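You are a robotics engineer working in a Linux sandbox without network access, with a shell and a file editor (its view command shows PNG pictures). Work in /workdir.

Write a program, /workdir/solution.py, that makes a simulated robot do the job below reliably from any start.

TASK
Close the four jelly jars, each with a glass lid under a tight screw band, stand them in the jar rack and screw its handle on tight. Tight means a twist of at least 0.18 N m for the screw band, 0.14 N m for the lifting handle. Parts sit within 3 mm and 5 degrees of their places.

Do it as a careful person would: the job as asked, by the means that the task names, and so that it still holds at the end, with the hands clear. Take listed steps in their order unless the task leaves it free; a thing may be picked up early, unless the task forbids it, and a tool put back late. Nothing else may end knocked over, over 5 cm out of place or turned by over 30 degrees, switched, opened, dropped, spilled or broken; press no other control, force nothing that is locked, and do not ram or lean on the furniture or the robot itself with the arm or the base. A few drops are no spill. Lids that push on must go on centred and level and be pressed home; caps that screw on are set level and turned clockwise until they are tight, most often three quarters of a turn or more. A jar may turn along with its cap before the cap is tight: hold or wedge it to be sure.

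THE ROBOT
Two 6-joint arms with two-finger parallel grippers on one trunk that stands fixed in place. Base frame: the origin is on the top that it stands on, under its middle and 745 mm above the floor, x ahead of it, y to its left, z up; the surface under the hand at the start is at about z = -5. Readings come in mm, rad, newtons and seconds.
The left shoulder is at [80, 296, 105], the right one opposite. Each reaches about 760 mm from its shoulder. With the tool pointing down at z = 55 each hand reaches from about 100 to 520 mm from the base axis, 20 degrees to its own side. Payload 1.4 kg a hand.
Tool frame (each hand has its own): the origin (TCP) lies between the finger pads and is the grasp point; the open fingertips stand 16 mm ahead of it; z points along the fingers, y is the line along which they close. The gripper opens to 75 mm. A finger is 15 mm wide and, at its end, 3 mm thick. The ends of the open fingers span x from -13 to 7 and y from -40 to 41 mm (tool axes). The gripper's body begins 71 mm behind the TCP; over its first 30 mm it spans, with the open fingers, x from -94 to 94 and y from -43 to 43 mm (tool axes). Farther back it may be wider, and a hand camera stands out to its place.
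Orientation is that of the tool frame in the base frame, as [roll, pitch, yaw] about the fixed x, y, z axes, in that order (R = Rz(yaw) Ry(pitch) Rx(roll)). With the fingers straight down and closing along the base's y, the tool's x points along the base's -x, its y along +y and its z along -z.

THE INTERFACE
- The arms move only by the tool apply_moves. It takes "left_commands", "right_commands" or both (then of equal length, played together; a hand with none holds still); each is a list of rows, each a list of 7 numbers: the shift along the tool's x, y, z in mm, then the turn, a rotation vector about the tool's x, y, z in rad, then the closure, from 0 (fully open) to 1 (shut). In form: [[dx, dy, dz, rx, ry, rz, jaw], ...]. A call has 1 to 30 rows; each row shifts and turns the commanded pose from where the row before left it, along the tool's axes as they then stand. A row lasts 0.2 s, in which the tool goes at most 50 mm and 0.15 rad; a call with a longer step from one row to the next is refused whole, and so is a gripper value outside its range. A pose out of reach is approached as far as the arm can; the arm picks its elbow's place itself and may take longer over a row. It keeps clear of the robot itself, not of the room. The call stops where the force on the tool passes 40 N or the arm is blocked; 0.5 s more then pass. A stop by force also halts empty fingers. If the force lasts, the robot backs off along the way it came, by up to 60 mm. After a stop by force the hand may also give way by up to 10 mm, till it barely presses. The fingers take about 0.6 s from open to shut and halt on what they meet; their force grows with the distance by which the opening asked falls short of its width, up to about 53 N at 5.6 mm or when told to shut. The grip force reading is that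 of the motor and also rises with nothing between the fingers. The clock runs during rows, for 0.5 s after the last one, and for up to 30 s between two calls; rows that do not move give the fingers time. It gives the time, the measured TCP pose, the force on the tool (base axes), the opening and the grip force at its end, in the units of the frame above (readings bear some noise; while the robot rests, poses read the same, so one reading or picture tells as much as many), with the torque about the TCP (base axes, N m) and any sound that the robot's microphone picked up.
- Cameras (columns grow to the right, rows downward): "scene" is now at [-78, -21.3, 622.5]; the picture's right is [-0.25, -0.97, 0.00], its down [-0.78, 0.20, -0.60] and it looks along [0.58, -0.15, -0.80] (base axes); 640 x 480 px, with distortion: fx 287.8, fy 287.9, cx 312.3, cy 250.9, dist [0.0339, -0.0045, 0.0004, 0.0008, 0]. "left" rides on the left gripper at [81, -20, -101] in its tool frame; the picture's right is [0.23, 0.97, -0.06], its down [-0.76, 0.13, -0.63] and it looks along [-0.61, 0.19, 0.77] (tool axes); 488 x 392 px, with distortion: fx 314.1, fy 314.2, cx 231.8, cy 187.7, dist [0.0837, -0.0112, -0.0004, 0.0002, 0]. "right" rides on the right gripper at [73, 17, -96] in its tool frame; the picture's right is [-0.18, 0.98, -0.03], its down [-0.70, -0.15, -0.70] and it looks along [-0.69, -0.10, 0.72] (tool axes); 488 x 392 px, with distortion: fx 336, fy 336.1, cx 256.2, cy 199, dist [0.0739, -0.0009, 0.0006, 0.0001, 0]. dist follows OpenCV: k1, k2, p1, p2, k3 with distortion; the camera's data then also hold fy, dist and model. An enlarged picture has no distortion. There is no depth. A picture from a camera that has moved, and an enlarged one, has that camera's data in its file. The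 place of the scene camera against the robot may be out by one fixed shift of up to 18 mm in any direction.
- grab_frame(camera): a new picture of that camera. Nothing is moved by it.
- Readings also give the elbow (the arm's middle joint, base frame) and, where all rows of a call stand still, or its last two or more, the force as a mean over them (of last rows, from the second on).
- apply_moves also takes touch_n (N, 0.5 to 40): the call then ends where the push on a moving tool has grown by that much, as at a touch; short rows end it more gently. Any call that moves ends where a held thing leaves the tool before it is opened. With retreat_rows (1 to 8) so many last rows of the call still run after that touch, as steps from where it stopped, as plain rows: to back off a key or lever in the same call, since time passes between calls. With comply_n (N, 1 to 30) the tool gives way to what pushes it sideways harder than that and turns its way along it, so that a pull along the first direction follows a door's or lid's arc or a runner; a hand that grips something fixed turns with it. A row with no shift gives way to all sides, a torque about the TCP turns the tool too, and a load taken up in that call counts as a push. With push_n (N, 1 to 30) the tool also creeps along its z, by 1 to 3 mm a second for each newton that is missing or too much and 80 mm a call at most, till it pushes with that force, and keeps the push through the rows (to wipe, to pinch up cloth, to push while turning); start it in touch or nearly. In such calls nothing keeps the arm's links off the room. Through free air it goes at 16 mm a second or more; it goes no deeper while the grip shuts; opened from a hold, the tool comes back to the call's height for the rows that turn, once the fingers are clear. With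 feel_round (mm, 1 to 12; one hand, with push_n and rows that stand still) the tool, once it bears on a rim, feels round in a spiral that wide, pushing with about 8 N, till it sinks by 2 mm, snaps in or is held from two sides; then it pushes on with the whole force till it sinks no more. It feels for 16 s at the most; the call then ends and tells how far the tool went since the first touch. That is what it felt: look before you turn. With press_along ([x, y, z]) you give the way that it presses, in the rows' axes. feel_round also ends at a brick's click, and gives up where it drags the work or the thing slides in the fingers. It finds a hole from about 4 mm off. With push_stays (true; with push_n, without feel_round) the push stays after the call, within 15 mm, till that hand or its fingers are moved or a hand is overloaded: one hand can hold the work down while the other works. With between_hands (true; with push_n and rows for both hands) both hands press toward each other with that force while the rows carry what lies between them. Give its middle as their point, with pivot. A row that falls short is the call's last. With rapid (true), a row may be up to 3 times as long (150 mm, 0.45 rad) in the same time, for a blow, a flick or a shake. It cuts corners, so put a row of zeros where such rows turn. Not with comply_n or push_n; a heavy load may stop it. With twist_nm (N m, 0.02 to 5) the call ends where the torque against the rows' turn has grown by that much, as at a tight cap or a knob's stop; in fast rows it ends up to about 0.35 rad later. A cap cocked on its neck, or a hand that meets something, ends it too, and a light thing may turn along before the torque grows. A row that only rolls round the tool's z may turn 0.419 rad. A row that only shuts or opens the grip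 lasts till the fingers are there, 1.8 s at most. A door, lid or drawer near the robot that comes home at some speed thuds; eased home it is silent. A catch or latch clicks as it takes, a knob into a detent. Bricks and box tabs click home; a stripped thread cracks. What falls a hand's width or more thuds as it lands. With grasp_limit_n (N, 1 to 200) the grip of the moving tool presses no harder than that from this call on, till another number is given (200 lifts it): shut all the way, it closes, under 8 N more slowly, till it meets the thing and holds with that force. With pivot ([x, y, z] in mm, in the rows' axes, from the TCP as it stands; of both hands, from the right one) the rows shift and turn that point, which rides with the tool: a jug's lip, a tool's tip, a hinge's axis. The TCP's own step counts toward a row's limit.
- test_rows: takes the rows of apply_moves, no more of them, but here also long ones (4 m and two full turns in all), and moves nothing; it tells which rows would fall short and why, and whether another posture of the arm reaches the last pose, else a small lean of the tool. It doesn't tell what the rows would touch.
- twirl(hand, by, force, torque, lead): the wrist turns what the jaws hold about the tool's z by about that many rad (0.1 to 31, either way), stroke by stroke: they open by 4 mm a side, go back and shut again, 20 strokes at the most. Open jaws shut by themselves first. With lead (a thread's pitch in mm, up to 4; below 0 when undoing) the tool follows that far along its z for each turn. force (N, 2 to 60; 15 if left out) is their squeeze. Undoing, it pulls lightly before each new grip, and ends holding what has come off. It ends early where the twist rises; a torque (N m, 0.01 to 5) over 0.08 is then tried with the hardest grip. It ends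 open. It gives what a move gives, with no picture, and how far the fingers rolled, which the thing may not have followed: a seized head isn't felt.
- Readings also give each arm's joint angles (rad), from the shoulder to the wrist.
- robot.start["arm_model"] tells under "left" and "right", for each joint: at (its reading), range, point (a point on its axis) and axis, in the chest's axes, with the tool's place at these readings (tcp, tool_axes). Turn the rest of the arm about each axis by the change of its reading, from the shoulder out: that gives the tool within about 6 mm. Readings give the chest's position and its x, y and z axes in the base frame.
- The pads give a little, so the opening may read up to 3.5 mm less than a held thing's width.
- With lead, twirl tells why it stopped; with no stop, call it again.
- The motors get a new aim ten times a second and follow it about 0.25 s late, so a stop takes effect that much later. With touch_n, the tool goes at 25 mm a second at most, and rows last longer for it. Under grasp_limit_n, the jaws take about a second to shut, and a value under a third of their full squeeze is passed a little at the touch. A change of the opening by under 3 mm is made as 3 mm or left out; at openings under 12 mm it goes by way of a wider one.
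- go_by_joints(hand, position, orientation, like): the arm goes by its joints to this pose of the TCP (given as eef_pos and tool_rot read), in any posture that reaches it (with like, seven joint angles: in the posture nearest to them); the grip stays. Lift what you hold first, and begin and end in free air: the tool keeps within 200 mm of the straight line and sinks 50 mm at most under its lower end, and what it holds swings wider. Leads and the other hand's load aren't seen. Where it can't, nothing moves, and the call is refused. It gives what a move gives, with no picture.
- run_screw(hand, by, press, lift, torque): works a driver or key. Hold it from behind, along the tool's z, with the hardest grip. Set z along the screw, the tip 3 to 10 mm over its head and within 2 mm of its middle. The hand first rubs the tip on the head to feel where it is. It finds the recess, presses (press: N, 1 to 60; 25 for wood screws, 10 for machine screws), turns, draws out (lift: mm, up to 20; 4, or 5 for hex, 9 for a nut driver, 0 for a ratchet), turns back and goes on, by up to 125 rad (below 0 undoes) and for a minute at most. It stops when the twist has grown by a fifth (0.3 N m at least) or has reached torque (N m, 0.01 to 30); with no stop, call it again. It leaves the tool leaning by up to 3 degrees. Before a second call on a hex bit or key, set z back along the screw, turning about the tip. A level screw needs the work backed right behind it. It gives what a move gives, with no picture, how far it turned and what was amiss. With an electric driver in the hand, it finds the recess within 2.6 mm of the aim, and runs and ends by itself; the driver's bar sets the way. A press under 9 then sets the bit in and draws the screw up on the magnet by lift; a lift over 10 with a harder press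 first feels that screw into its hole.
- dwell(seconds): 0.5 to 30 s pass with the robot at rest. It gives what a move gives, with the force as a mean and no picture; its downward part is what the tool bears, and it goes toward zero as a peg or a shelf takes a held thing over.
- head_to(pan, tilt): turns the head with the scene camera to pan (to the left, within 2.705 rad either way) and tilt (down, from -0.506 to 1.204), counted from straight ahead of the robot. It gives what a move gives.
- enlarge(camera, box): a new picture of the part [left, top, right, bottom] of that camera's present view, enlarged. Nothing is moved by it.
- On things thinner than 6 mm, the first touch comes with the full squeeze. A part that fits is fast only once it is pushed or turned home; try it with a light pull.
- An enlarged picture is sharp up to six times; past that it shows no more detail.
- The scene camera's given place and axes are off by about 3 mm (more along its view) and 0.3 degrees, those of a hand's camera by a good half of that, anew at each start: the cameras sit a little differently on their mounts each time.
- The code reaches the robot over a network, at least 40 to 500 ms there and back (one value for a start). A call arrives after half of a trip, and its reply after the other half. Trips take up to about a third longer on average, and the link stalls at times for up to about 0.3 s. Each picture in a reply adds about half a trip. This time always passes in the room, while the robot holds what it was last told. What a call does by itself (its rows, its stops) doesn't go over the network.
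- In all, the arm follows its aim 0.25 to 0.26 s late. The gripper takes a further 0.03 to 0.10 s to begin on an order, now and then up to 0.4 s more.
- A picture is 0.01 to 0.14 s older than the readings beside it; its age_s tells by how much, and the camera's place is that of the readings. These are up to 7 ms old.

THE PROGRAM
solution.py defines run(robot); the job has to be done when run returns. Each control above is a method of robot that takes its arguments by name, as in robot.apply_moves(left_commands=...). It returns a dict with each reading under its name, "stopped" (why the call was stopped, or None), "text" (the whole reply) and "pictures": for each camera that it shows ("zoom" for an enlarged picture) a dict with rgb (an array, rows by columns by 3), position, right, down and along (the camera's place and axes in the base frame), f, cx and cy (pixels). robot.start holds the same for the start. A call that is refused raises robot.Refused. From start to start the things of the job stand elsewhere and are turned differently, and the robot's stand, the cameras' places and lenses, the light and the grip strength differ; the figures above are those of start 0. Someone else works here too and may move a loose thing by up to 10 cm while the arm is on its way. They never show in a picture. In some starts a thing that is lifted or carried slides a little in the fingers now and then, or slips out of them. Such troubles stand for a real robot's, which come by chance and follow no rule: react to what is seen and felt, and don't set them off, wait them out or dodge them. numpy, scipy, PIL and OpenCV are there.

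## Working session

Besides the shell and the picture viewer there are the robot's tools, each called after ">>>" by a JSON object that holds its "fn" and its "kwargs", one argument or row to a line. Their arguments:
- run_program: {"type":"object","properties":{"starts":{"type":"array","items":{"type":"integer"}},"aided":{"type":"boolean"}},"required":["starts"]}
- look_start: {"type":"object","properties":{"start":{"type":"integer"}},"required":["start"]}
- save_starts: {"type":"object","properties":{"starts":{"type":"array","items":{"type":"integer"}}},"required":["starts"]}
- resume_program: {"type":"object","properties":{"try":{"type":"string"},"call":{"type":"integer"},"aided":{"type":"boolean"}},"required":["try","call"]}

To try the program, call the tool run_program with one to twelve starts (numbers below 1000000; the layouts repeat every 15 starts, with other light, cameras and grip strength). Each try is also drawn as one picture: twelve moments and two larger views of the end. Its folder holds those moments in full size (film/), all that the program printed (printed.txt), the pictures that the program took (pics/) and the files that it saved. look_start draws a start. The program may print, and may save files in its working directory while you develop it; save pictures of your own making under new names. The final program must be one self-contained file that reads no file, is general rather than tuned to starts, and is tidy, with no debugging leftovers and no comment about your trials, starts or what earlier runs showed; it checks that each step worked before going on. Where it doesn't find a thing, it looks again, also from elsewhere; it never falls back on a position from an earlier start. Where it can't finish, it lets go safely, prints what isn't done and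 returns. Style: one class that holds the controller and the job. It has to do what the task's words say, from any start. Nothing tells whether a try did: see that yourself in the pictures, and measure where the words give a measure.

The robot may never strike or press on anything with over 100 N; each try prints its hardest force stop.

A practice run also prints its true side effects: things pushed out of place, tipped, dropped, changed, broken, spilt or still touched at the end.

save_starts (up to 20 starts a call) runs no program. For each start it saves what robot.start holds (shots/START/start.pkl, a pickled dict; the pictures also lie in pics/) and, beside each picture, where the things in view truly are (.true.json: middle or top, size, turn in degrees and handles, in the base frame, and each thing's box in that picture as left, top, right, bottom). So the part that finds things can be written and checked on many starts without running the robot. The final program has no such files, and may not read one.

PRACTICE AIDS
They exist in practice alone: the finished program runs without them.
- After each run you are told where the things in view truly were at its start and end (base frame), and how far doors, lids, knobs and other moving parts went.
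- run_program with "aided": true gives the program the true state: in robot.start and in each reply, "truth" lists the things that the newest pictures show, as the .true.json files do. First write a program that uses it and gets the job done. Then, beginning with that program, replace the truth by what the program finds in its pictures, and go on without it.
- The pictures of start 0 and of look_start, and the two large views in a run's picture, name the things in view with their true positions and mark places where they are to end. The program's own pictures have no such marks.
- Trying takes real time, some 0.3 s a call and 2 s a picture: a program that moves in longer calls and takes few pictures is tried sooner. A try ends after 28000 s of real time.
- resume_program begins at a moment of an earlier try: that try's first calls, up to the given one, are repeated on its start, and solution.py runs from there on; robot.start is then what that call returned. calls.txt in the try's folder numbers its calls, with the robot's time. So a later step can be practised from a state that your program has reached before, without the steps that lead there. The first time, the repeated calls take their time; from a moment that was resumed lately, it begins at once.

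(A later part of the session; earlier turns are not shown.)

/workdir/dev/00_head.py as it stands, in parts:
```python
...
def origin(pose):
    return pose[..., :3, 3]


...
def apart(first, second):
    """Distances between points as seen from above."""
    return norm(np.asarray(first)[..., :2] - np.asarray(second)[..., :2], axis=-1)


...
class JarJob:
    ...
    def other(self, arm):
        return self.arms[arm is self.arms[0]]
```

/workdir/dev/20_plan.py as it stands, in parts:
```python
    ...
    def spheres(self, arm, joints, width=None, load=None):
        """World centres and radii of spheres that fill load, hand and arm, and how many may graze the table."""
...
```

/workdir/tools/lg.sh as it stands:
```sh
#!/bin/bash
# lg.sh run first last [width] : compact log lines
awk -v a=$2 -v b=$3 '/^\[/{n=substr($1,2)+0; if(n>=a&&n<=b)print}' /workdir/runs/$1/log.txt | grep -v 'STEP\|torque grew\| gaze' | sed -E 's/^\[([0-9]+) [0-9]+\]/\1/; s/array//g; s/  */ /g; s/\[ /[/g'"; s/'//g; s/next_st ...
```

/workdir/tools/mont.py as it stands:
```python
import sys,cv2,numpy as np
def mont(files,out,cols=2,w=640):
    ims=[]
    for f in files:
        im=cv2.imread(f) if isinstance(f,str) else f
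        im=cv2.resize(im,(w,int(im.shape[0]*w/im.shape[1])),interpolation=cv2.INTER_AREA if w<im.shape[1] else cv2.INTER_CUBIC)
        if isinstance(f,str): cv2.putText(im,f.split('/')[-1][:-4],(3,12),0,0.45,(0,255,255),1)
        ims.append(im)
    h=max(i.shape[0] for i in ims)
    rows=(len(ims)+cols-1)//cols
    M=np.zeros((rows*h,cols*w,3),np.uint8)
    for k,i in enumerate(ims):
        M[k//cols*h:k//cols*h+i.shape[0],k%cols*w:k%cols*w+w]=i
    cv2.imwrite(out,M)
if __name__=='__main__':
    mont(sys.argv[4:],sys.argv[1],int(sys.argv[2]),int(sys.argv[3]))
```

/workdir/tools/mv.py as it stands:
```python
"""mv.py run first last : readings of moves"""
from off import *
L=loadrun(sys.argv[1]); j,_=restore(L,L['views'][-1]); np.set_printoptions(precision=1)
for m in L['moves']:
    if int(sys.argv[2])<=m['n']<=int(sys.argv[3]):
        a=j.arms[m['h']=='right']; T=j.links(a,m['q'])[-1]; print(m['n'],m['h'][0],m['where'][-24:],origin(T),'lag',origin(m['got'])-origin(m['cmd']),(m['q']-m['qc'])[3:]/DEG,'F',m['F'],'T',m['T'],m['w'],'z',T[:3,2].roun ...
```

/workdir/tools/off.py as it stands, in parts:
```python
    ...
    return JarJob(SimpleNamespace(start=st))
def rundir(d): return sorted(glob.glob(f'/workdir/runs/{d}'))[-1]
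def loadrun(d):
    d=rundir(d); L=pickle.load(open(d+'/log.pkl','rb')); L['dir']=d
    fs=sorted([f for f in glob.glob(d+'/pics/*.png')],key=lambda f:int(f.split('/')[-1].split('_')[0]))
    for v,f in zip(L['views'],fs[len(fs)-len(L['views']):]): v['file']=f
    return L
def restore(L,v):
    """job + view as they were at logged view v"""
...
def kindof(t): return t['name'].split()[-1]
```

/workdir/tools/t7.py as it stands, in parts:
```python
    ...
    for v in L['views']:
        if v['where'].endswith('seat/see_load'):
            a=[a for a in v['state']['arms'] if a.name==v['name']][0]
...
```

```bash
cd /workdir/tools; ./lg.sh 027_start57 245 290 190; python mv.py 027_start57 268 280; ./lg.sh 027_start55 492 540 190 | grep -v locate; python mv.py 027_start55 514 524
```

```text
245 press {} [308.1 526.2 97.6] -> [306.9 525. 79.2] F[2.4 3.3 7.5] T[0.13, 0.09, -0.04] w50.2 None
246 fit seat [306.8 524.1 98.7] d [0. -0.1 -0.2] [0.1 -0.3 0. ] 0.84 lid[310, 530, 74]y-68t0 jar[311, 530, 31]y71t0 band[311, 530, 80]y-158t0
246 fit seat [307.2 524.7 97.9] d [-0.6 -0. 0.6] [0.1 -1.4 0.1] 0.94 lid[310, 530, 74]y-68t0 jar[311, 530, 31]y71t0 band[311, 530, 80]y-158t0
250 fit locate [307.4 525.2 50.8] d [-1. -1. 0.6] [1. 0.3 -0. ] 0.79 lid[311, 529, 74]y-68t0 jar[312, 530, 31]y71t0 band[312, 530, 80]y-158t0
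255 fit locate [308. 526.4 51.5] d [0.4 1.1 1.2] [-0.1 0.8 0. ] 0.81 lid[311, 529, 74]y-68t0 jar[312, 530, 31]y71t0 band[312, 530, 80]y-158t0
260 grasp left F[0. 0.1 -0.3] T[0.02, -0.04, -0.04] w50.7
262 stroke 232 231 False [309.5 527.8 88.4] F[3.3 2.6 3.8] T[-0.07, -0.13, 0.04] w50.7 Tax 0.04
266 fit screw_band [281.6 253.3 139.5] d [0.5 0.2 0.2] [0.1 -0.5 -0. ] 0.71 lid[285, 257, 127]y103t21 jar[295, 244, 88]y-118t21 band[285, 257, 131]y169t21
266 fit screw_band [282.1 252.9 140.6] d [1.5 0. -0.6] [0.1 -1.2 0. ] 0.84 lid[285, 257, 127]y103t21 jar[295, 244, 88]y-118t21 band[285, 257, 131]y169t21
272 stroke 241 105 True [285.3 253.9 141.2] F[-2.5 -0.7 -4. ] T[-0.12, -0.16, 0.01] w50.7 Tax -0.02
273 stroke 12 1 True [286.1 253.8 140.9] F[-0.3 0.4 -0.4] T[-0.3, -0.04, 0.05] w50.7 Tax 0.10
278 fit set_down [197.7 97.7 103.1] d [0.2 -0. -0.1] [-0. -0.4 0. ] 0.83 lid[203, 103, 91]y20t1 jar[202, 101, 48]y166t1 band[202, 102, 93]y-17t1
280 press {} [197.6 95.7 8.8] -> [197.5 95.7 1.7] F[1. 1. 1.6] T[0.0, -0.02, -0.02] w50.7 None
284 plan close_jar/cover (left, lid, ([391., 77., 1.]), ([219., 482., 76.]), tilt, 0, cost, 0.2) 0.4s
286 fit locate [394.8 78.6 7.1] d [3.8 1.7 -1.1] [-0.1 -0.2 0. ] 0.98 lid[398, 83, -2]y-91t0
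268 r rew_band/settle/straight [298.3 234.5  84.4] lag [ 3.2 -0.6  1. ] [ 0.7 -0.  -0.5] F [0.1, 0.7, 0.4] T [0.0, 0.01, 0.0] 74.9 z [-0.52, 0.78, -0.36]
269 r rew_band/settle/straight [296.  234.6  79.5] lag [ 0.9 -0.4 -3.9] [-0.4 -0.2  0. ] F [2.6, 3.0, 0.3] T [0.0, -0.01, 0.02] 74.9 z [-0.52, 0.78, -0.36]
270 r rew_band/settle/straight [294.4 235.9  83.2] lag [-0.7  0.8 -0.2] [-0.6 -0.2  0.5] F [0.0, 0.3, -0.7] T [0.0, -0.04, 0.02] 74.9 z [-0.52, 0.78, -0.35]
271 r nd/turn_band/set_fingers [293.9 235.1  83.7] lag [-1.2 -0.   0.3] [0.  0.1 0.3] F [3.7, 2.6, 0.8] T [-0.05, 0.09, -0.04] 55.1 z [-0.52, 0.78, -0.36]
272 l nd/tighten/stroke/stroke [285.3 253.9 141.2] lag [-2.1  4.8 -2.8] [0.4 1.7 5. ] F [-2.5, -0.7, -4.0] T [-0.12, -0.16, 0.01] 50.7 z [0.2, -0.3, -0.93]
273 l nd/tighten/stroke/stroke [286.1 253.8 140.9] lag [-0.5 -0.5 -0.4] [-0.  -0.7  8.8] F [-0.3, 0.4, -0.4] T [-0.3, -0.04, 0.05] 50.7 z [0.2, -0.3, -0.93]
274 r r/screw_band/set_fingers [297.7 236.   85.8] lag [2.6 0.9 2.4] [ 0.7 -0.3 -0.3] F [-0.5, -0.5, -0.4] T [0.02, -0.05, 0.01] 74.9 z [-0.52, 0.78, -0.35]
275 r _jar/screw_band/straight [331.2 185.6 107. ] lag [-0.3  0.2 -1.8] [-1.5  0.   0.5] F [6.9, 5.6, -0.2] T [-0.04, -0.07, -0.03] 74.9 z [-0.52, 0.78, -0.35]
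276 r r/screw_band/park/travel [ 348.6 -299.6  495.1] lag [0.9 0.2 0.9] [ 0.1 -0.1 -0.1] F [0.3, 0.5, 2.2] T [-0.04, 0.06, 0.0] 74.9 z [1.0, 0.0, 0.05]
277 l ut_aside/set_down/travel [198.   97.3 103. ] lag [-2.7 -1.4  0.5] [-0.6 -0.7  0.3] F [0.0, 0.3, -1.0] T [0.02, 0.02, 0.01] 50.7 z [-0.01, 0.0, -1.0]
279 l _aside/set_down/straight [198.2  95.5  93.1] lag [-2.5 -3.1  0.8] [-0.4 -0.4  0.4] F [1.7, -2.3, -0.5] T [0.04, 0.03, -0.04] 50.7 z [-0.01, 0.01, -1.0]
280 l ide/set_down/press/press [197.8  95.6  86.1] lag [-3.  -2.9 -6.3] [-2.3 -0.3  0.4] F [1.0, 1.0, 1.6] T [0.0, -0.02, -0.02] 50.7 z [-0.01, 0.01, -1.0]
492 fit seat [362.2 492.3 100.7] d [-0. 0.1 0.2] [0. -0.2 0. ] 0.98 lid[377, 496, 78]y52t0 jar[377, 495, 36]y-18t0 band[377, 497, 87]y44t0
509 grasp left F[0.4 -0.4 0.2] T[-0.02, 0.01, 0.0] w50.7
511 stroke 231 231 False [365.1 494. 88.4] F[2.3 0.8 2.6] T[-0.06, -0.17, 0.04] w50.7 Tax 0.04
515 fit screw_band [346.8 213.3 163. ] d [0.8 -0.2 0.2] [0.1 -0.5 -0. ] 0.72 lid[359, 218, 153]y-168t11 jar[362, 211, 111]y121t11 band[359, 219, 157]y6t11
515 fit screw_band [346.7 213.1 163.1] d [0.9 -0.2 0.1] [0.4 -1.4 -0. ] 0.88 lid[359, 218, 153]y-168t11 jar[362, 211, 111]y121t11 band[359, 219, 157]y6t11
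521 stroke 234 141 True [349.6 212. 162.3] F[-1.8 1.4 -1.9] T[-0.11, 0.04, -0.04] w50.3 Tax -0.02
522 stroke 12 1 True [349.9 211.4 161.8] F[1.4 0.8 -0.5] T[-0.08, 0.07, 0.0] w50.3 Tax 0.02
527 fit set_down [200.5 96.7 102.4] d [0.2 0. 0.1] [-0.1 -0.2 -0. ] 0.87 lid[214, 102, 93]y169t0 jar[214, 102, 51]y98t0 band[214, 102, 96]y-159t0
529 press {} [200.4 95.9 7.5] -> [200.4 96. 1.3] F[-0.9 1.9 4.3] T[-0.14, 0.01, 0.03] w50.3 None
533 plan close_jar/cover (left, lid, ([265., -194., 0.]), ([288., 581., 76.]), tilt, 25, cost, 1.9) 0.3s
514 l se_jar/screw_band/travel [346.1 214.  162.7] lag [-1.3  3.3 -3.6] [ 0.4  2.  -0.1] F [-3.2, 0.2, -6.1] T [0.03, -0.06, -0.03] 50.7 z [0.08, -0.19, -0.98]
516 r se_jar/screw_band/travel [362.4 141.9 115.1] lag [-1.5  1.6  1.6] [-0.1  0.2  0.8] F [-2.1, -2.3, 0.6] T [-0.03, 0.04, 0.0] 74.9 z [-0.19, 0.97, -0.17]
517 r rew_band/settle/straight [350.7 206.  104.8] lag [-1.   2.8  2.4] [-0.2  0.1  0.4] F [-2.1, -2.0, 0.1] T [0.04, -0.01, 0.0] 74.9 z [-0.19, 0.97, -0.17]
518 r rew_band/settle/straight [351.8 203.  101.3] lag [ 0.  -0.2 -1.1] [-0.3 -0.1  0.3] F [-1.1, -0.6, 0.6] T [-0.03, -0.02, -0.03] 74.9 z [-0.19, 0.97, -0.17]
519 r nd/turn_band/set_fingers [351.2 202.9 100.5] lag [-0.6 -0.3 -1.9] [-0.9  0.   0.5] F [-0.1, -0.1, -0.5] T [0.0, -0.04, -0.06] 55.4 z [-0.19, 0.97, -0.17]
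520 l nd/tighten/stroke/stroke [348.8 212.3 162.6] lag [-0.   2.5 -3. ] [-0.   1.5  0.5] F [-1.2, 2.9, -4.4] T [0.06, 0.08, 0.07] 50.3 z [0.07, -0.16, -0.98]
521 l nd/tighten/stroke/stroke [349.6 212.  162.3] lag [ 2.3  0.4 -2.3] [ 5.   0.7 75.7] F [-1.8, 1.4, -1.9] T [-0.11, 0.04, -0.04] 50.3 z [0.08, -0.14, -0.99]
522 l nd/tighten/stroke/stroke [349.9 211.4 161.8] lag [-0.  -0.6 -0.7] [ 0.7 -0.5  9.6] F [1.4, 0.8, -0.5] T [-0.08, 0.07, 0.0] 50.3 z [0.08, -0.15, -0.99]
523 r r/screw_band/set_fingers [354.5 201.4 100.7] lag [ 2.7 -1.8 -1.7] [-1.   0.1 -0.4] F [1.7, 1.2, -0.4] T [-0.02, -0.02, -0.02] 74.5 z [-0.18, 0.97, -0.17]
524 r _jar/screw_band/straight [367.  139.4 111.7] lag [0.8 1.  0.1] [-0.4  0.1  0.4] F [1.1, 2.2, -0.8] T [0.0, -0.01, -0.02] 74.5 z [-0.18, 0.97, -0.16]
```

```bash
cd /workdir/tools; cat > turns.py <<'E'
from off import *
np.set_printoptions(precision=1)
for d in sum((sorted(glob.glob('/workdir/runs/'+a)) for a in sys.argv[1].split()),[]):
    L=loadrun(d.split('/')[-1]); M=L['moves']; V=L['views']
    for i,m in enumerate(M[:-1]):
        if 'turn_band/tighten' in m['where'] and 'turn_band' not in M[i+1]['where']:
            v=[v for v in V if v['n']<m['n']][-1]; j,w=restore(L,v); a=w.arm; h=j.other(a); h.width=55
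            qh=[x for x in M[:i] if x['h']==h.name][-1]['q']; c,r,_=j.spheres(a,m['q'],load=(None,None)); c2,r2,_=j.spheres(h,qh)
            G=norm(c[:,None]-c2,axis=2)-r[:,None]-r2; out=[]
            def rel(v):
                p=origin(v['pose']@inv(a.mount)); T={kindof(t):t for t in sorted(v['truth'],key=lambda t:-apart(t['centre'],p)) if apart(t['centre'],p)<45}
                return (T['band']['yaw']-T['jar']['yaw'],T['lid']['yaw']-T['jar']['yaw'],np.subtract(T['lid']['centre'],T['jar']['centre']),T['band']['centre'][2]-T['jar']['centre'][2]) if {'band','jar','lid'}<=set(T) else (np.nan,)*4
            A=rel([v for v in V if v['n']<m['n'] and v['where'].endswith('seat/see_load')][-1]); B=rel(v); C=rel(([v for v in V if v['n']>m['n']]+[v])[0])
            print(d[-2:],m['n'],f'gap fingers {G[:22].min():.0f} body {G[22:].min():.0f}','table',(A[0]-B[0])%360,'air',(B[0]-C[0]-90)%360+90,'lidturn',(B[1]-C[1]+180)%360-180,'lid',C[2],'band',C[3],'end yaw',C[0]%360,'start',A[0]%360)
E
python turns.py '027*'
```

```text
49 195 gap fingers 14 body 40 table 194.0 air 349.0 lidturn 53.0 lid [ 1. -1. 43.] band 43.0 end yaw 232.0 start 55.0
49 337 gap fingers 18 body 40 table 223.0 air 324.0 lidturn 19.0 lid [-1.  1. 42.] band 42.0 end yaw 188.0 start 15.0
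55 155 gap fingers 14 body 62 table 235.0 air 313.0 lidturn -2.0 lid [-1.  1. 42.] band 42.0 end yaw 10.0 start 198.0
55 522 gap fingers 13 body 32 table 177.0 air 142.0 lidturn 0.0 lid [ 0.  0. 42.] band 45.0 end yaw 103.0 start 62.0
56 191 gap fingers 16 body 34 table 179.0 air 350.0 lidturn 31.0 lid [ 0.  1. 42.] band 42.0 end yaw 160.0 start 329.0
57 273 gap fingers 16 body 47 table 204.0 air 110.0 lidturn 7.0 lid [ 1.  2. 43.] band 45.0 end yaw 177.0 start 131.0
58 175 gap fingers 15 body 43 table 193.0 air 354.0 lidturn 73.0 lid [ 0. -2. 42.] band 42.0 end yaw 158.0 start 345.0
59 159 gap fingers 22 body 68 table 227.0 air 319.0 lidturn 39.0 lid [-1.  2. 43.] band 43.0 end yaw 76.0 start 262.0
59 266 gap fingers 25 body 68 table 194.0 air 349.0 lidturn 32.0 lid [ 1. -3. 43.] band 43.0 end yaw 278.0 start 101.0
59 379 gap fingers 18 body 50 table 220.0 air 326.0 lidturn 3.0 lid [ 1.  0. 43.] band 43.0 end yaw 17.0 start 203.0
59 749 gap fingers 22 body 65 table 222.0 air 325.0 lidturn 17.0 lid [ 0.  2. 43.] band 43.0 end yaw 151.0 start 338.0
62 239 gap fingers 15 body 66 table 239.0 air 306.0 lidturn 20.0 lid [ 1.  0. 42.] band 42.0 end yaw 240.0 start 65.0
62 327 gap fingers 19 body 77 table 221.0 air 328.0 lidturn 55.0 lid [ 0.  2. 42.] band 42.0 end yaw 86.0 start 275.0
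62 478 gap fingers 25 body 71 table 228.0 air 316.0 lidturn 4.0 lid [ 1.  1. 42.] band 42.0 end yaw 72.0 start 256.0
62 572 gap fingers 20 body 54 table 214.0 air 330.0 lidturn 50.0 lid [-1.  1. 43.] band 43.0 end yaw 77.0 start 261.0
69 743 gap fingers 23 body 69 table 173.0 air 371.0 lidturn 83.0 lid [ 1. -1. 43.] band 43.0 end yaw 339.0 start 163.0
69 1121 gap fingers 16 body 50 table 207.0 air 339.0 lidturn 30.0 lid [-2.  1. 42.] band 42.0 end yaw 122.0 start 308.0
69 1652 gap fingers 17 body 80 table 168.0 air 376.0 lidturn -2.0 lid [-2.  0. 43.] band 43.0 end yaw 80.0 start 264.0
```

```bash
cd /workdir && ls dev tools runs | head -200
```

```text
dev:
00_head.py
10_arm.py
20_plan.py
30_cam.py
40_find.py
45_fit.py
50_carry.py
60_job.py
debug.py
final_run.py
x_exp.py
x_probe.py
x_probe2.py
x_run.py
x_survey.py

runs:
002_start1
003_start1
004_start0
005_start12
005_start4
005_start7
006_start4
007_start4
008_start4
009_start4
010_start4
012_start4
013_start34
014_start34
014_start40
015_start30
015_start31
015_start32
015_start33
015_start35
015_start36
015_start37
015_start38
015_start39
015_start41
015_start42
015_start43
016_start44
016_start46
016_start51
017_start46
017_start51
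018_start35
018_start37
018_start46
019_start4
020_start44
021_start35
021_start37
021_start46
022_start16
022_start22
022_start36
023_start36
024_start45
024_start47
024_start48
024_start50
024_start52
024_start53
024_start54
024_start61
025_start45
025_start48
026_start52
027_start49
027_start55
027_start56
027_start57
027_start58
027_start59
027_start62
027_start65
027_start67
027_start69
028_start56
029_start56

tools:
ana.py
base.py
base2.py
build.sh
closeups.py
clut.py
covers.py
covers2.py
covers3.py
dims.py
ed.py
fence.py
fence2.py
fits.py
kin.py
lagplot.py
lat.py
lg.sh
lidtilt.py
loads.py
locs.py
mock.py
mockall.sh
mont.py
mv.py
off.py
probe.py
probe2.py
probe3.py
probe4.py
probe5.py
probe6.py
probe7.py
probe8.py
rackviews.py
seats.py
seats2.py
seats3.py
sights.py
stock.py
stock2.py
strokes.py
t1.py
t2.py
t3.py
t4.py
t5.py
t6.py
t7.py
t8.py
t9.py
turns.py
```

```bash
cd /workdir && cat dev/00_head.py dev/10_arm.py
```

```text
"""Close four jelly jars, stand them in the jar rack and screw the rack's handle on.

Lengths are in mm and angles in rad.  Poses are 4 x 4 matrices, often stacked.  The world
frame has the axes of the robot's base and z = 0 on the table.
"""
import itertools
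from types import SimpleNamespace

import cv2
import numpy as np
from numpy.linalg import inv, norm
from scipy.optimize import least_squares
from scipy.spatial import cKDTree
from scipy.spatial.transform import Rotation

X, Y, Z = 0, 1, 2
DEG = np.pi / 180

# The robot.
SIDES = {"left": -1, "right": 1}
JOINT_MIN = np.array([-2.583, -1.536, 0.6, -1.536, 0.25, -2.059])
JOINT_MAX = np.array([3.019, 2.059, 2.9, 1.536, 2.9, 2.059])
PARKED = np.array([0.0, -0.55, 1.52, 0.55, np.pi / 2, 0.0])
LEVERS = np.array([400, 400, 350, 250, 200, 100])
DOWN = np.diag([-1.0, 1.0, -1.0, 1.0])
FULL_OPENING = 75.0

# The rack.
PLATE_RADIUS, PLATE_TOP = 110.0, 4.0
HOLE_PITCH = 13.2
RING_OFFSET, RING_HEIGHT = 49.5, 23.5
POST_TOP = 131.0

# Radius and height of each kind of thing.
SIZES = {"jar": (28.0, 82.0), "lid": (21.5, 15.0), "band": (26.0, 21.0), "handle": (31.0, 42.0),
         "rack": (PLATE_RADIUS, PLATE_TOP + RING_HEIGHT)}
FINGER_SECTIONS = [((-2, 8), (-0.5, 4), 17), ((-70, 11), (-0.5, 27), -60)]
OPEN, LIDDED, THREADED, TIGHT, RACKED = range(5)
COVERS = ("lid", "band")
JAR_HEIGHTS = (82.0, 91.0, 98.0, 94.0, 94.0)
JAR_SHOULDER, BAR_HEIGHT = 68.0, 33.4
HEAD_PANS = (0.0, -0.65, 0.65)
COUNTS = {"jar": 4, "handle": 1, "band": 4, "lid": 4}
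CLUTTER_HEIGHT = 270.0
PAN_RADIUS, PAN_HEIGHT = 150.0, 106.0
GRIPS = {"jar": (48, 0), "lid": (10, 13.3), "band": (11, 8), "handle": (BAR_HEIGHT, 9)}
WIDTHS = {"jar": (54.5, 50.4), "lid": (41.2,), "band": (50.4,), "handle": (59, 16)}
SEATS = {"jar": (PLATE_TOP, RING_HEIGHT, 9.0), "lid": (76.0, 6.0, 1.7), "band": (79.0, 12.0, 5.0),
         "handle": (123.7, 6.0, 3.0)}
CARRY_TILTS = np.arange(-10, 66, 5) * DEG
STATIONS = 72
GOOD_FIT, FAIR_FIT = 0.55, 0.45
MOST_STEPS, MOST_SETBACKS = 110, 6
LIFT = 18.0
SQUEEZE = 40
ROLL = 1.9
BAND_PITCH, HANDLE_PITCH = 3.6, 1.25
BAND_TWIST, HANDLE_TWIST = 0.25, 0.21
HOLD_HEIGHT = 27.0
CELL = 10.0
CELLS = np.moveaxis(np.mgrid[-100:1000:CELL, -1100:1100:CELL, 0:1][..., 0], 0, -1)


def shift(x=0.0, y=0.0, z=0.0):
    """Translations; the arguments broadcast."""
    x, y, z = np.broadcast_arrays(x, y, z)
    pose = np.tile(np.eye(4), x.shape + (1, 1))
    pose[..., X, 3], pose[..., Y, 3], pose[..., Z, 3] = x, y, z
    return pose


def shift_to(points):
    return shift(*np.moveaxis(np.asarray(points, float), -1, 0))


def turn(axis, angle):
    """Rotations about a coordinate axis."""
    pose = np.tile(np.eye(4), np.shape(angle) + (1, 1))
    a, b = (axis + 1) % 3, (axis + 2) % 3
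    pose[..., a, a] = pose[..., b, b] = np.cos(angle)
    pose[..., b, a], pose[..., a, b] = np.sin(angle), -np.sin(angle)
    return pose


def pose_of(rotation, position):
    pose = shift_to(position)
    pose[..., :3, :3] = rotation.as_matrix()
    return pose


def small_move(change):
    """The pose for a shift and a rotation vector."""
    return pose_of(Rotation.from_rotvec(change[..., 3:]), change[..., :3])


def rotation_vector(pose):
    return Rotation.from_matrix(pose[..., :3, :3]).as_rotvec()


def origin(pose):
    return pose[..., :3, 3]


def moved(pose, points):
    """Points (n x 3) given in each of the poses, in the poses' parent frame."""
    return np.asarray(points, float) @ np.swapaxes(pose[..., :3, :3], -1, -2) + origin(pose)[..., None, :]


def round_angles(count):
    return np.arange(count) * 2 * np.pi / count


def circle(radius, height=0.0, count=48):
    angles = round_angles(count)
    return np.stack([radius * np.cos(angles), radius * np.sin(angles), np.full(count, height)], -1)


def apart(first, second):
    """Distances between points as seen from above."""
    return norm(np.asarray(first)[..., :2] - np.asarray(second)[..., :2], axis=-1)


def levelled(pose, height):
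    """The upright pose at that height with the place and heading of a pose."""
    return shift(*origin(pose)[:2], height) @ turn(Z, np.arctan2(-pose[X, Y], pose[Y, Y]))


def rims(*sizes):
    """Points on circles round the z axis, each given by radius and height."""
    return np.vstack([circle(radius, height, 72) for radius, height in sizes])


HEADINGS = turn(Z, round_angles(24))
SEARCH = np.vstack([circle(radius, count=count) for radius, count in ((0, 2), (1.8, 6), (0, 1), (3.6, 10))])
BALL = np.concatenate([np.roll(circle(1.0, count=12), k, axis=1) for k in range(3)])

# The ways each kind of thing may rest on the table, the usual one first.
RESTS = {"jar": [shift(), shift(z=28) @ turn(Y, -90 * DEG) @ shift(z=-41)], "lid": [shift()], "band": [shift()],
         "handle": [shift(z=8.7) @ turn(Y, -99 * DEG) @ shift(z=-BAR_HEIGHT), shift()]}

# The colour by which each kind is first picked out, and the least share of it.
HUES = {"jar": ("red", 0.15), "lid": ("pale", 0.6), "band": ("gold", 0.15), "handle": ("red", 0.7)}

# For measuring: convex bodies whose outlines show as edges, each with the mix of log colours that falls
# across its outline (None: any change of colour).
REDNESS, GOLDNESS = (1.0, -1.0, 0.0), (0.8, 0.0, -0.8)
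EDGES = {
    "jar": [(rims((23.9, 0.3), (27.65, 3.9), (27.65, 58), (20.25, 81)), None), (rims((17.5, 67.7)), REDNESS),
            (rims((18.2, 82.1)), None)],
    "lid": [(rims((21.15, 6.1), (21.15, 13), (19.7, 15)), None), (rims((21.15, 8.6), (21.15, 13), (19.7, 15)), None)],
    "band": [(rims((25.5, 0), (25.25, 18.7), (23.9, 21)), GOLDNESS), (rims((16.1, 21.2)), None)],
    "handle": [(moved(shift(z=BAR_HEIGHT) @ turn(X, np.pi / 2), rims((7, -29.4), (8.5, -26.5), (8.5, 26.5), (7, 29.4))), REDNESS),
               (rims((11.8, 1.2), (11.8, 14.3), (4.7, 24)), None)],
}


class JarJob:
    """Controls both arms and the cameras, and does the job.  A step that fails raises RuntimeError."""

    def __init__(self, robot):
        self.robot = robot
        self.reading = robot.start
        self.random = np.random.default_rng(0)
        self.lenses = {name: self.lens(picture) for name, picture in robot.start["pictures"].items()}
        self.arms = [self.new_arm(name) for name in SIDES]
        self.scene_lift = 0.0
        self.table_colours = {}
        self.on_table = self.searchable = np.zeros(CELLS.shape[:2], bool)
        self.things = [self.new_thing(kind) for kind, count in COUNTS.items() for _ in range(count)]
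        self.rack = None
        self.focus = self.things[0]
        self.clutter = np.zeros((0, 4))

    def new_arm(self, name):
        command = self.read_pose(name)
        foot, mount = shift(60.0, -300.0 * SIDES[name], 105.0), inv(command) @ self.lenses[name].given
        return SimpleNamespace(
            name=name, side=SIDES[name], command=command, opening=FULL_OPENING, width=FULL_OPENING,
            offsets=np.zeros(6), given_foot=foot, foot=foot, given_mount=mount, mount=mount, calibrated=False,
            load=None, load_pose=None, refused=[])

    @staticmethod
    def new_thing(kind):
        radius, height = SIZES[kind]
        return SimpleNamespace(kind=kind, radius=radius, height=height, pose=None, lost=True, stage=OPEN,
                               searches=0, failures=0, moves=0)

    @staticmethod
    def set_stage(thing, stage):
        thing.stage = stage
        if thing.kind == "jar":
            thing.height = JAR_HEIGHTS[stage]

    def other(self, arm):
        return self.arms[arm is self.arms[0]]

    def nearest_arm(self, pose):
        return min(self.arms, key=lambda arm: apart(origin(pose), self.base(arm)))

    # ---------------------------------------------------------------- kinematics

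    @staticmethod
    def base(arm):
        return origin(arm.foot)

    def links(self, arm, joints):
        """World poses of upper arm, forearm, wrist and tool at these joint angles."""
        q, side = np.moveaxis(joints, -1, 0), arm.side
        upper = arm.foot @ turn(Z, side * q[0]) @ shift(20) @ turn(Y, q[1])
        fore = upper @ shift(z=264) @ turn(Y, q[2])
        wrist = fore @ shift(-60, 0, 245) @ turn(Y, q[3]) @ shift(z=73.7)
        tool = wrist @ turn(X, side * (q[4] - np.pi / 2)) @ turn(Z, side * q[5]) @ shift(44, 0, 166.6)
        return upper, fore, wrist, tool

    def angles(self, arm, poses):
        """Joint angles for world poses of the tool, without regard to their limits."""
        poses = inv(arm.foot) @ poses
        wrist = origin(poses @ shift(-44, 0, -166.6))
        heading = np.arctan2(wrist[..., Y], wrist[..., X])
        local = turn(Z, -heading) @ poses
        pitch = (np.arctan2(local[..., X, Z], local[..., Z, Z]) + 1) % (2 * np.pi) - 1
        lean = np.arcsin(np.clip(-local[..., Y, Z], -1, 1))
        roll = np.arctan2(local[..., Y, X], local[..., Y, Y])
        out = np.hypot(wrist[..., X], wrist[..., Y]) - 20 - 73.7 * np.sin(pitch)
        up = wrist[..., Z] - 73.7 * np.cos(pitch)
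        upper, fore, crank = 264.0, np.hypot(60, 245), np.arctan2(60, 245)
        bend = np.arccos(np.clip((out ** 2 + up ** 2 - upper ** 2 - fore ** 2) / (2 * upper * fore), -1, 1))
        shoulder = np.arctan2(out, up) - np.arctan2(fore * np.sin(bend), upper + fore * np.cos(bend))
        return np.stack([arm.side * heading, shoulder, bend + crank, pitch - shoulder - bend - crank,
                         np.pi / 2 + arm.side * lean, arm.side * roll], -1)

    def solve(self, arm, poses):
        """True joint angles for world poses of the tool; NaN where they are out of reach."""
        joints = self.angles(arm, poses)
        return np.where(self.joint_room(arm, joints)[..., None] > 0.015, joints, np.nan)

    @staticmethod
    def joint_room(arm, joints):
        motors = joints - arm.offsets
        return np.minimum(motors - JOINT_MIN, JOINT_MAX - motors).min(-1)

    def read_pose(self, name):
        rotation = Rotation.from_euler("xyz", self.reading[name + "_tool_rot"])
        return pose_of(rotation, self.reading[name + "_eef_pos"])

    def joints(self, arm, read_pose=None):
        """True joint angles, now or where the motors read that pose."""
        read_pose = self.read_pose(arm.name) if read_pose is None else read_pose
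        return self.angles(arm, arm.foot @ inv(arm.given_foot) @ read_pose) + arm.offsets

    def tool(self, arm, read_pose=None):
        """True world pose of the tool, now or where the motors read that pose."""
        return self.links(arm, self.joints(arm, read_pose))[-1]

    # ---------------------------------------------------------------- moving

    def send(self, arm, steps, **options):
        """One call of apply_moves; returns whether a rising twist ended it."""
        rows = [[*map(float, step), float(1 - arm.opening / FULL_OPENING)] for step in steps]
        self.reading = self.robot.apply_moves(**{arm.name + "_commands": rows}, **options)
        arm.width = self.reading[arm.name + "_grip_width"]
        stopped = self.reading["stopped"]
        if "would meet" in self.reading["text"]:
            arm.refused.append(self.joints(arm))
            raise RuntimeError(f"the {arm.name} arm came too near the robot")
        if stopped:
            self.accept_pose(arm)
            if "torque grew" not in stopped:
                raise RuntimeError(f"the {arm.name} arm was held up: {stopped}")
        return bool(stopped)

    def play(self, arm, joints, **options):
        """Drive through rows of true joint angles; returns whether a rising twist ended it."""
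        commands = arm.given_foot @ inv(arm.foot) @ self.links(arm, joints - arm.offsets)[-1]
        for first in range(0, len(commands), 30):
            part = commands[first:first + 30]
            steps = inv(np.concatenate([[arm.command], part[:-1]])) @ part
            arm.command = part[-1]
            if self.send(arm, np.hstack([origin(steps), rotation_vector(steps)]), **options):
                return True
        return False

    def accept_pose(self, arm):
        """Count further moves from where the tool has got to."""
        arm.command = self.read_pose(arm.name)

    def timed(self, arm, path, speed):
        """Rows along a finely sampled path of joint angles, eased at both ends; speed 1 is the limit."""
        poses = self.links(arm, path)[-1]
        steps = inv(poses[:-1]) @ poses[1:]
        effort = np.maximum(norm(origin(steps), axis=1) / 50, norm(rotation_vector(steps), axis=1) / 0.15)
        clock = np.concatenate([[0], np.cumsum(effort / speed + 1e-6)])
        ticks = np.linspace(0, clock[-1], int(clock[-1]) + 2)
        ticks = np.sort([*ticks[1:], 0.3 * ticks[1], ticks[-1] - 0.3 * ticks[1]])
        return np.stack([np.interp(ticks, clock, column) for column in path.T], -1)

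    def follow(self, arm, legs, speed):
        self.play(arm, np.concatenate([self.timed(arm, leg, speed) for leg in legs]))

    def straight(self, arm, goal, speed=0.4):
        """Move the tool along a straight line."""
        poses = self.links(arm, np.linspace(self.joints(arm, arm.command), self.angles(arm, goal), 21))[-1]
        poses[:, :3, 3] = np.linspace(origin(poses[0]), origin(goal), 21)
        path = self.angles(arm, poses)
        if self.joint_room(arm, path).min() < -0.04 or np.abs(np.diff(path, axis=0)).max() > 0.4:
            raise RuntimeError(f"a straight move is out of the {arm.name} arm's reach")
        self.follow(arm, [path], speed)

    def settle(self, arm, goal, within=0.6):
        """Move to a pose and take out what the soft joints fall short.  A hand that meets something backs off."""
        start = self.tool(arm)
        self.straight(arm, goal)
        for _ in range(6):
            tool = self.tool(arm)
            miss = norm((origin(tool) - origin(goal)) * (1, 1, 0.7))
            bearing = norm(self.reading[arm.name + "_contact_force"]) > 14
            if bearing and miss > 5:
                arm.refused.append(self.joints(arm))
                self.straight(arm, start)
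                raise RuntimeError(f"something is in the {arm.name} hand's way")
            if bearing or miss < within and norm(rotation_vector(inv(goal) @ tool)) < 1.5 * within * DEG:
                break
            self.accept_pose(arm)
            self.straight(arm, goal)

    def set_fingers(self, arm, opening, force=200):
        arm.opening = min(opening, FULL_OPENING)
        self.send(arm, np.zeros((2, 6)), grasp_limit_n=force)

    def park(self, arm):
        if np.abs(self.joints(arm) - PARKED).max() > 0.2:
            self.travel(arm, PARKED)
```

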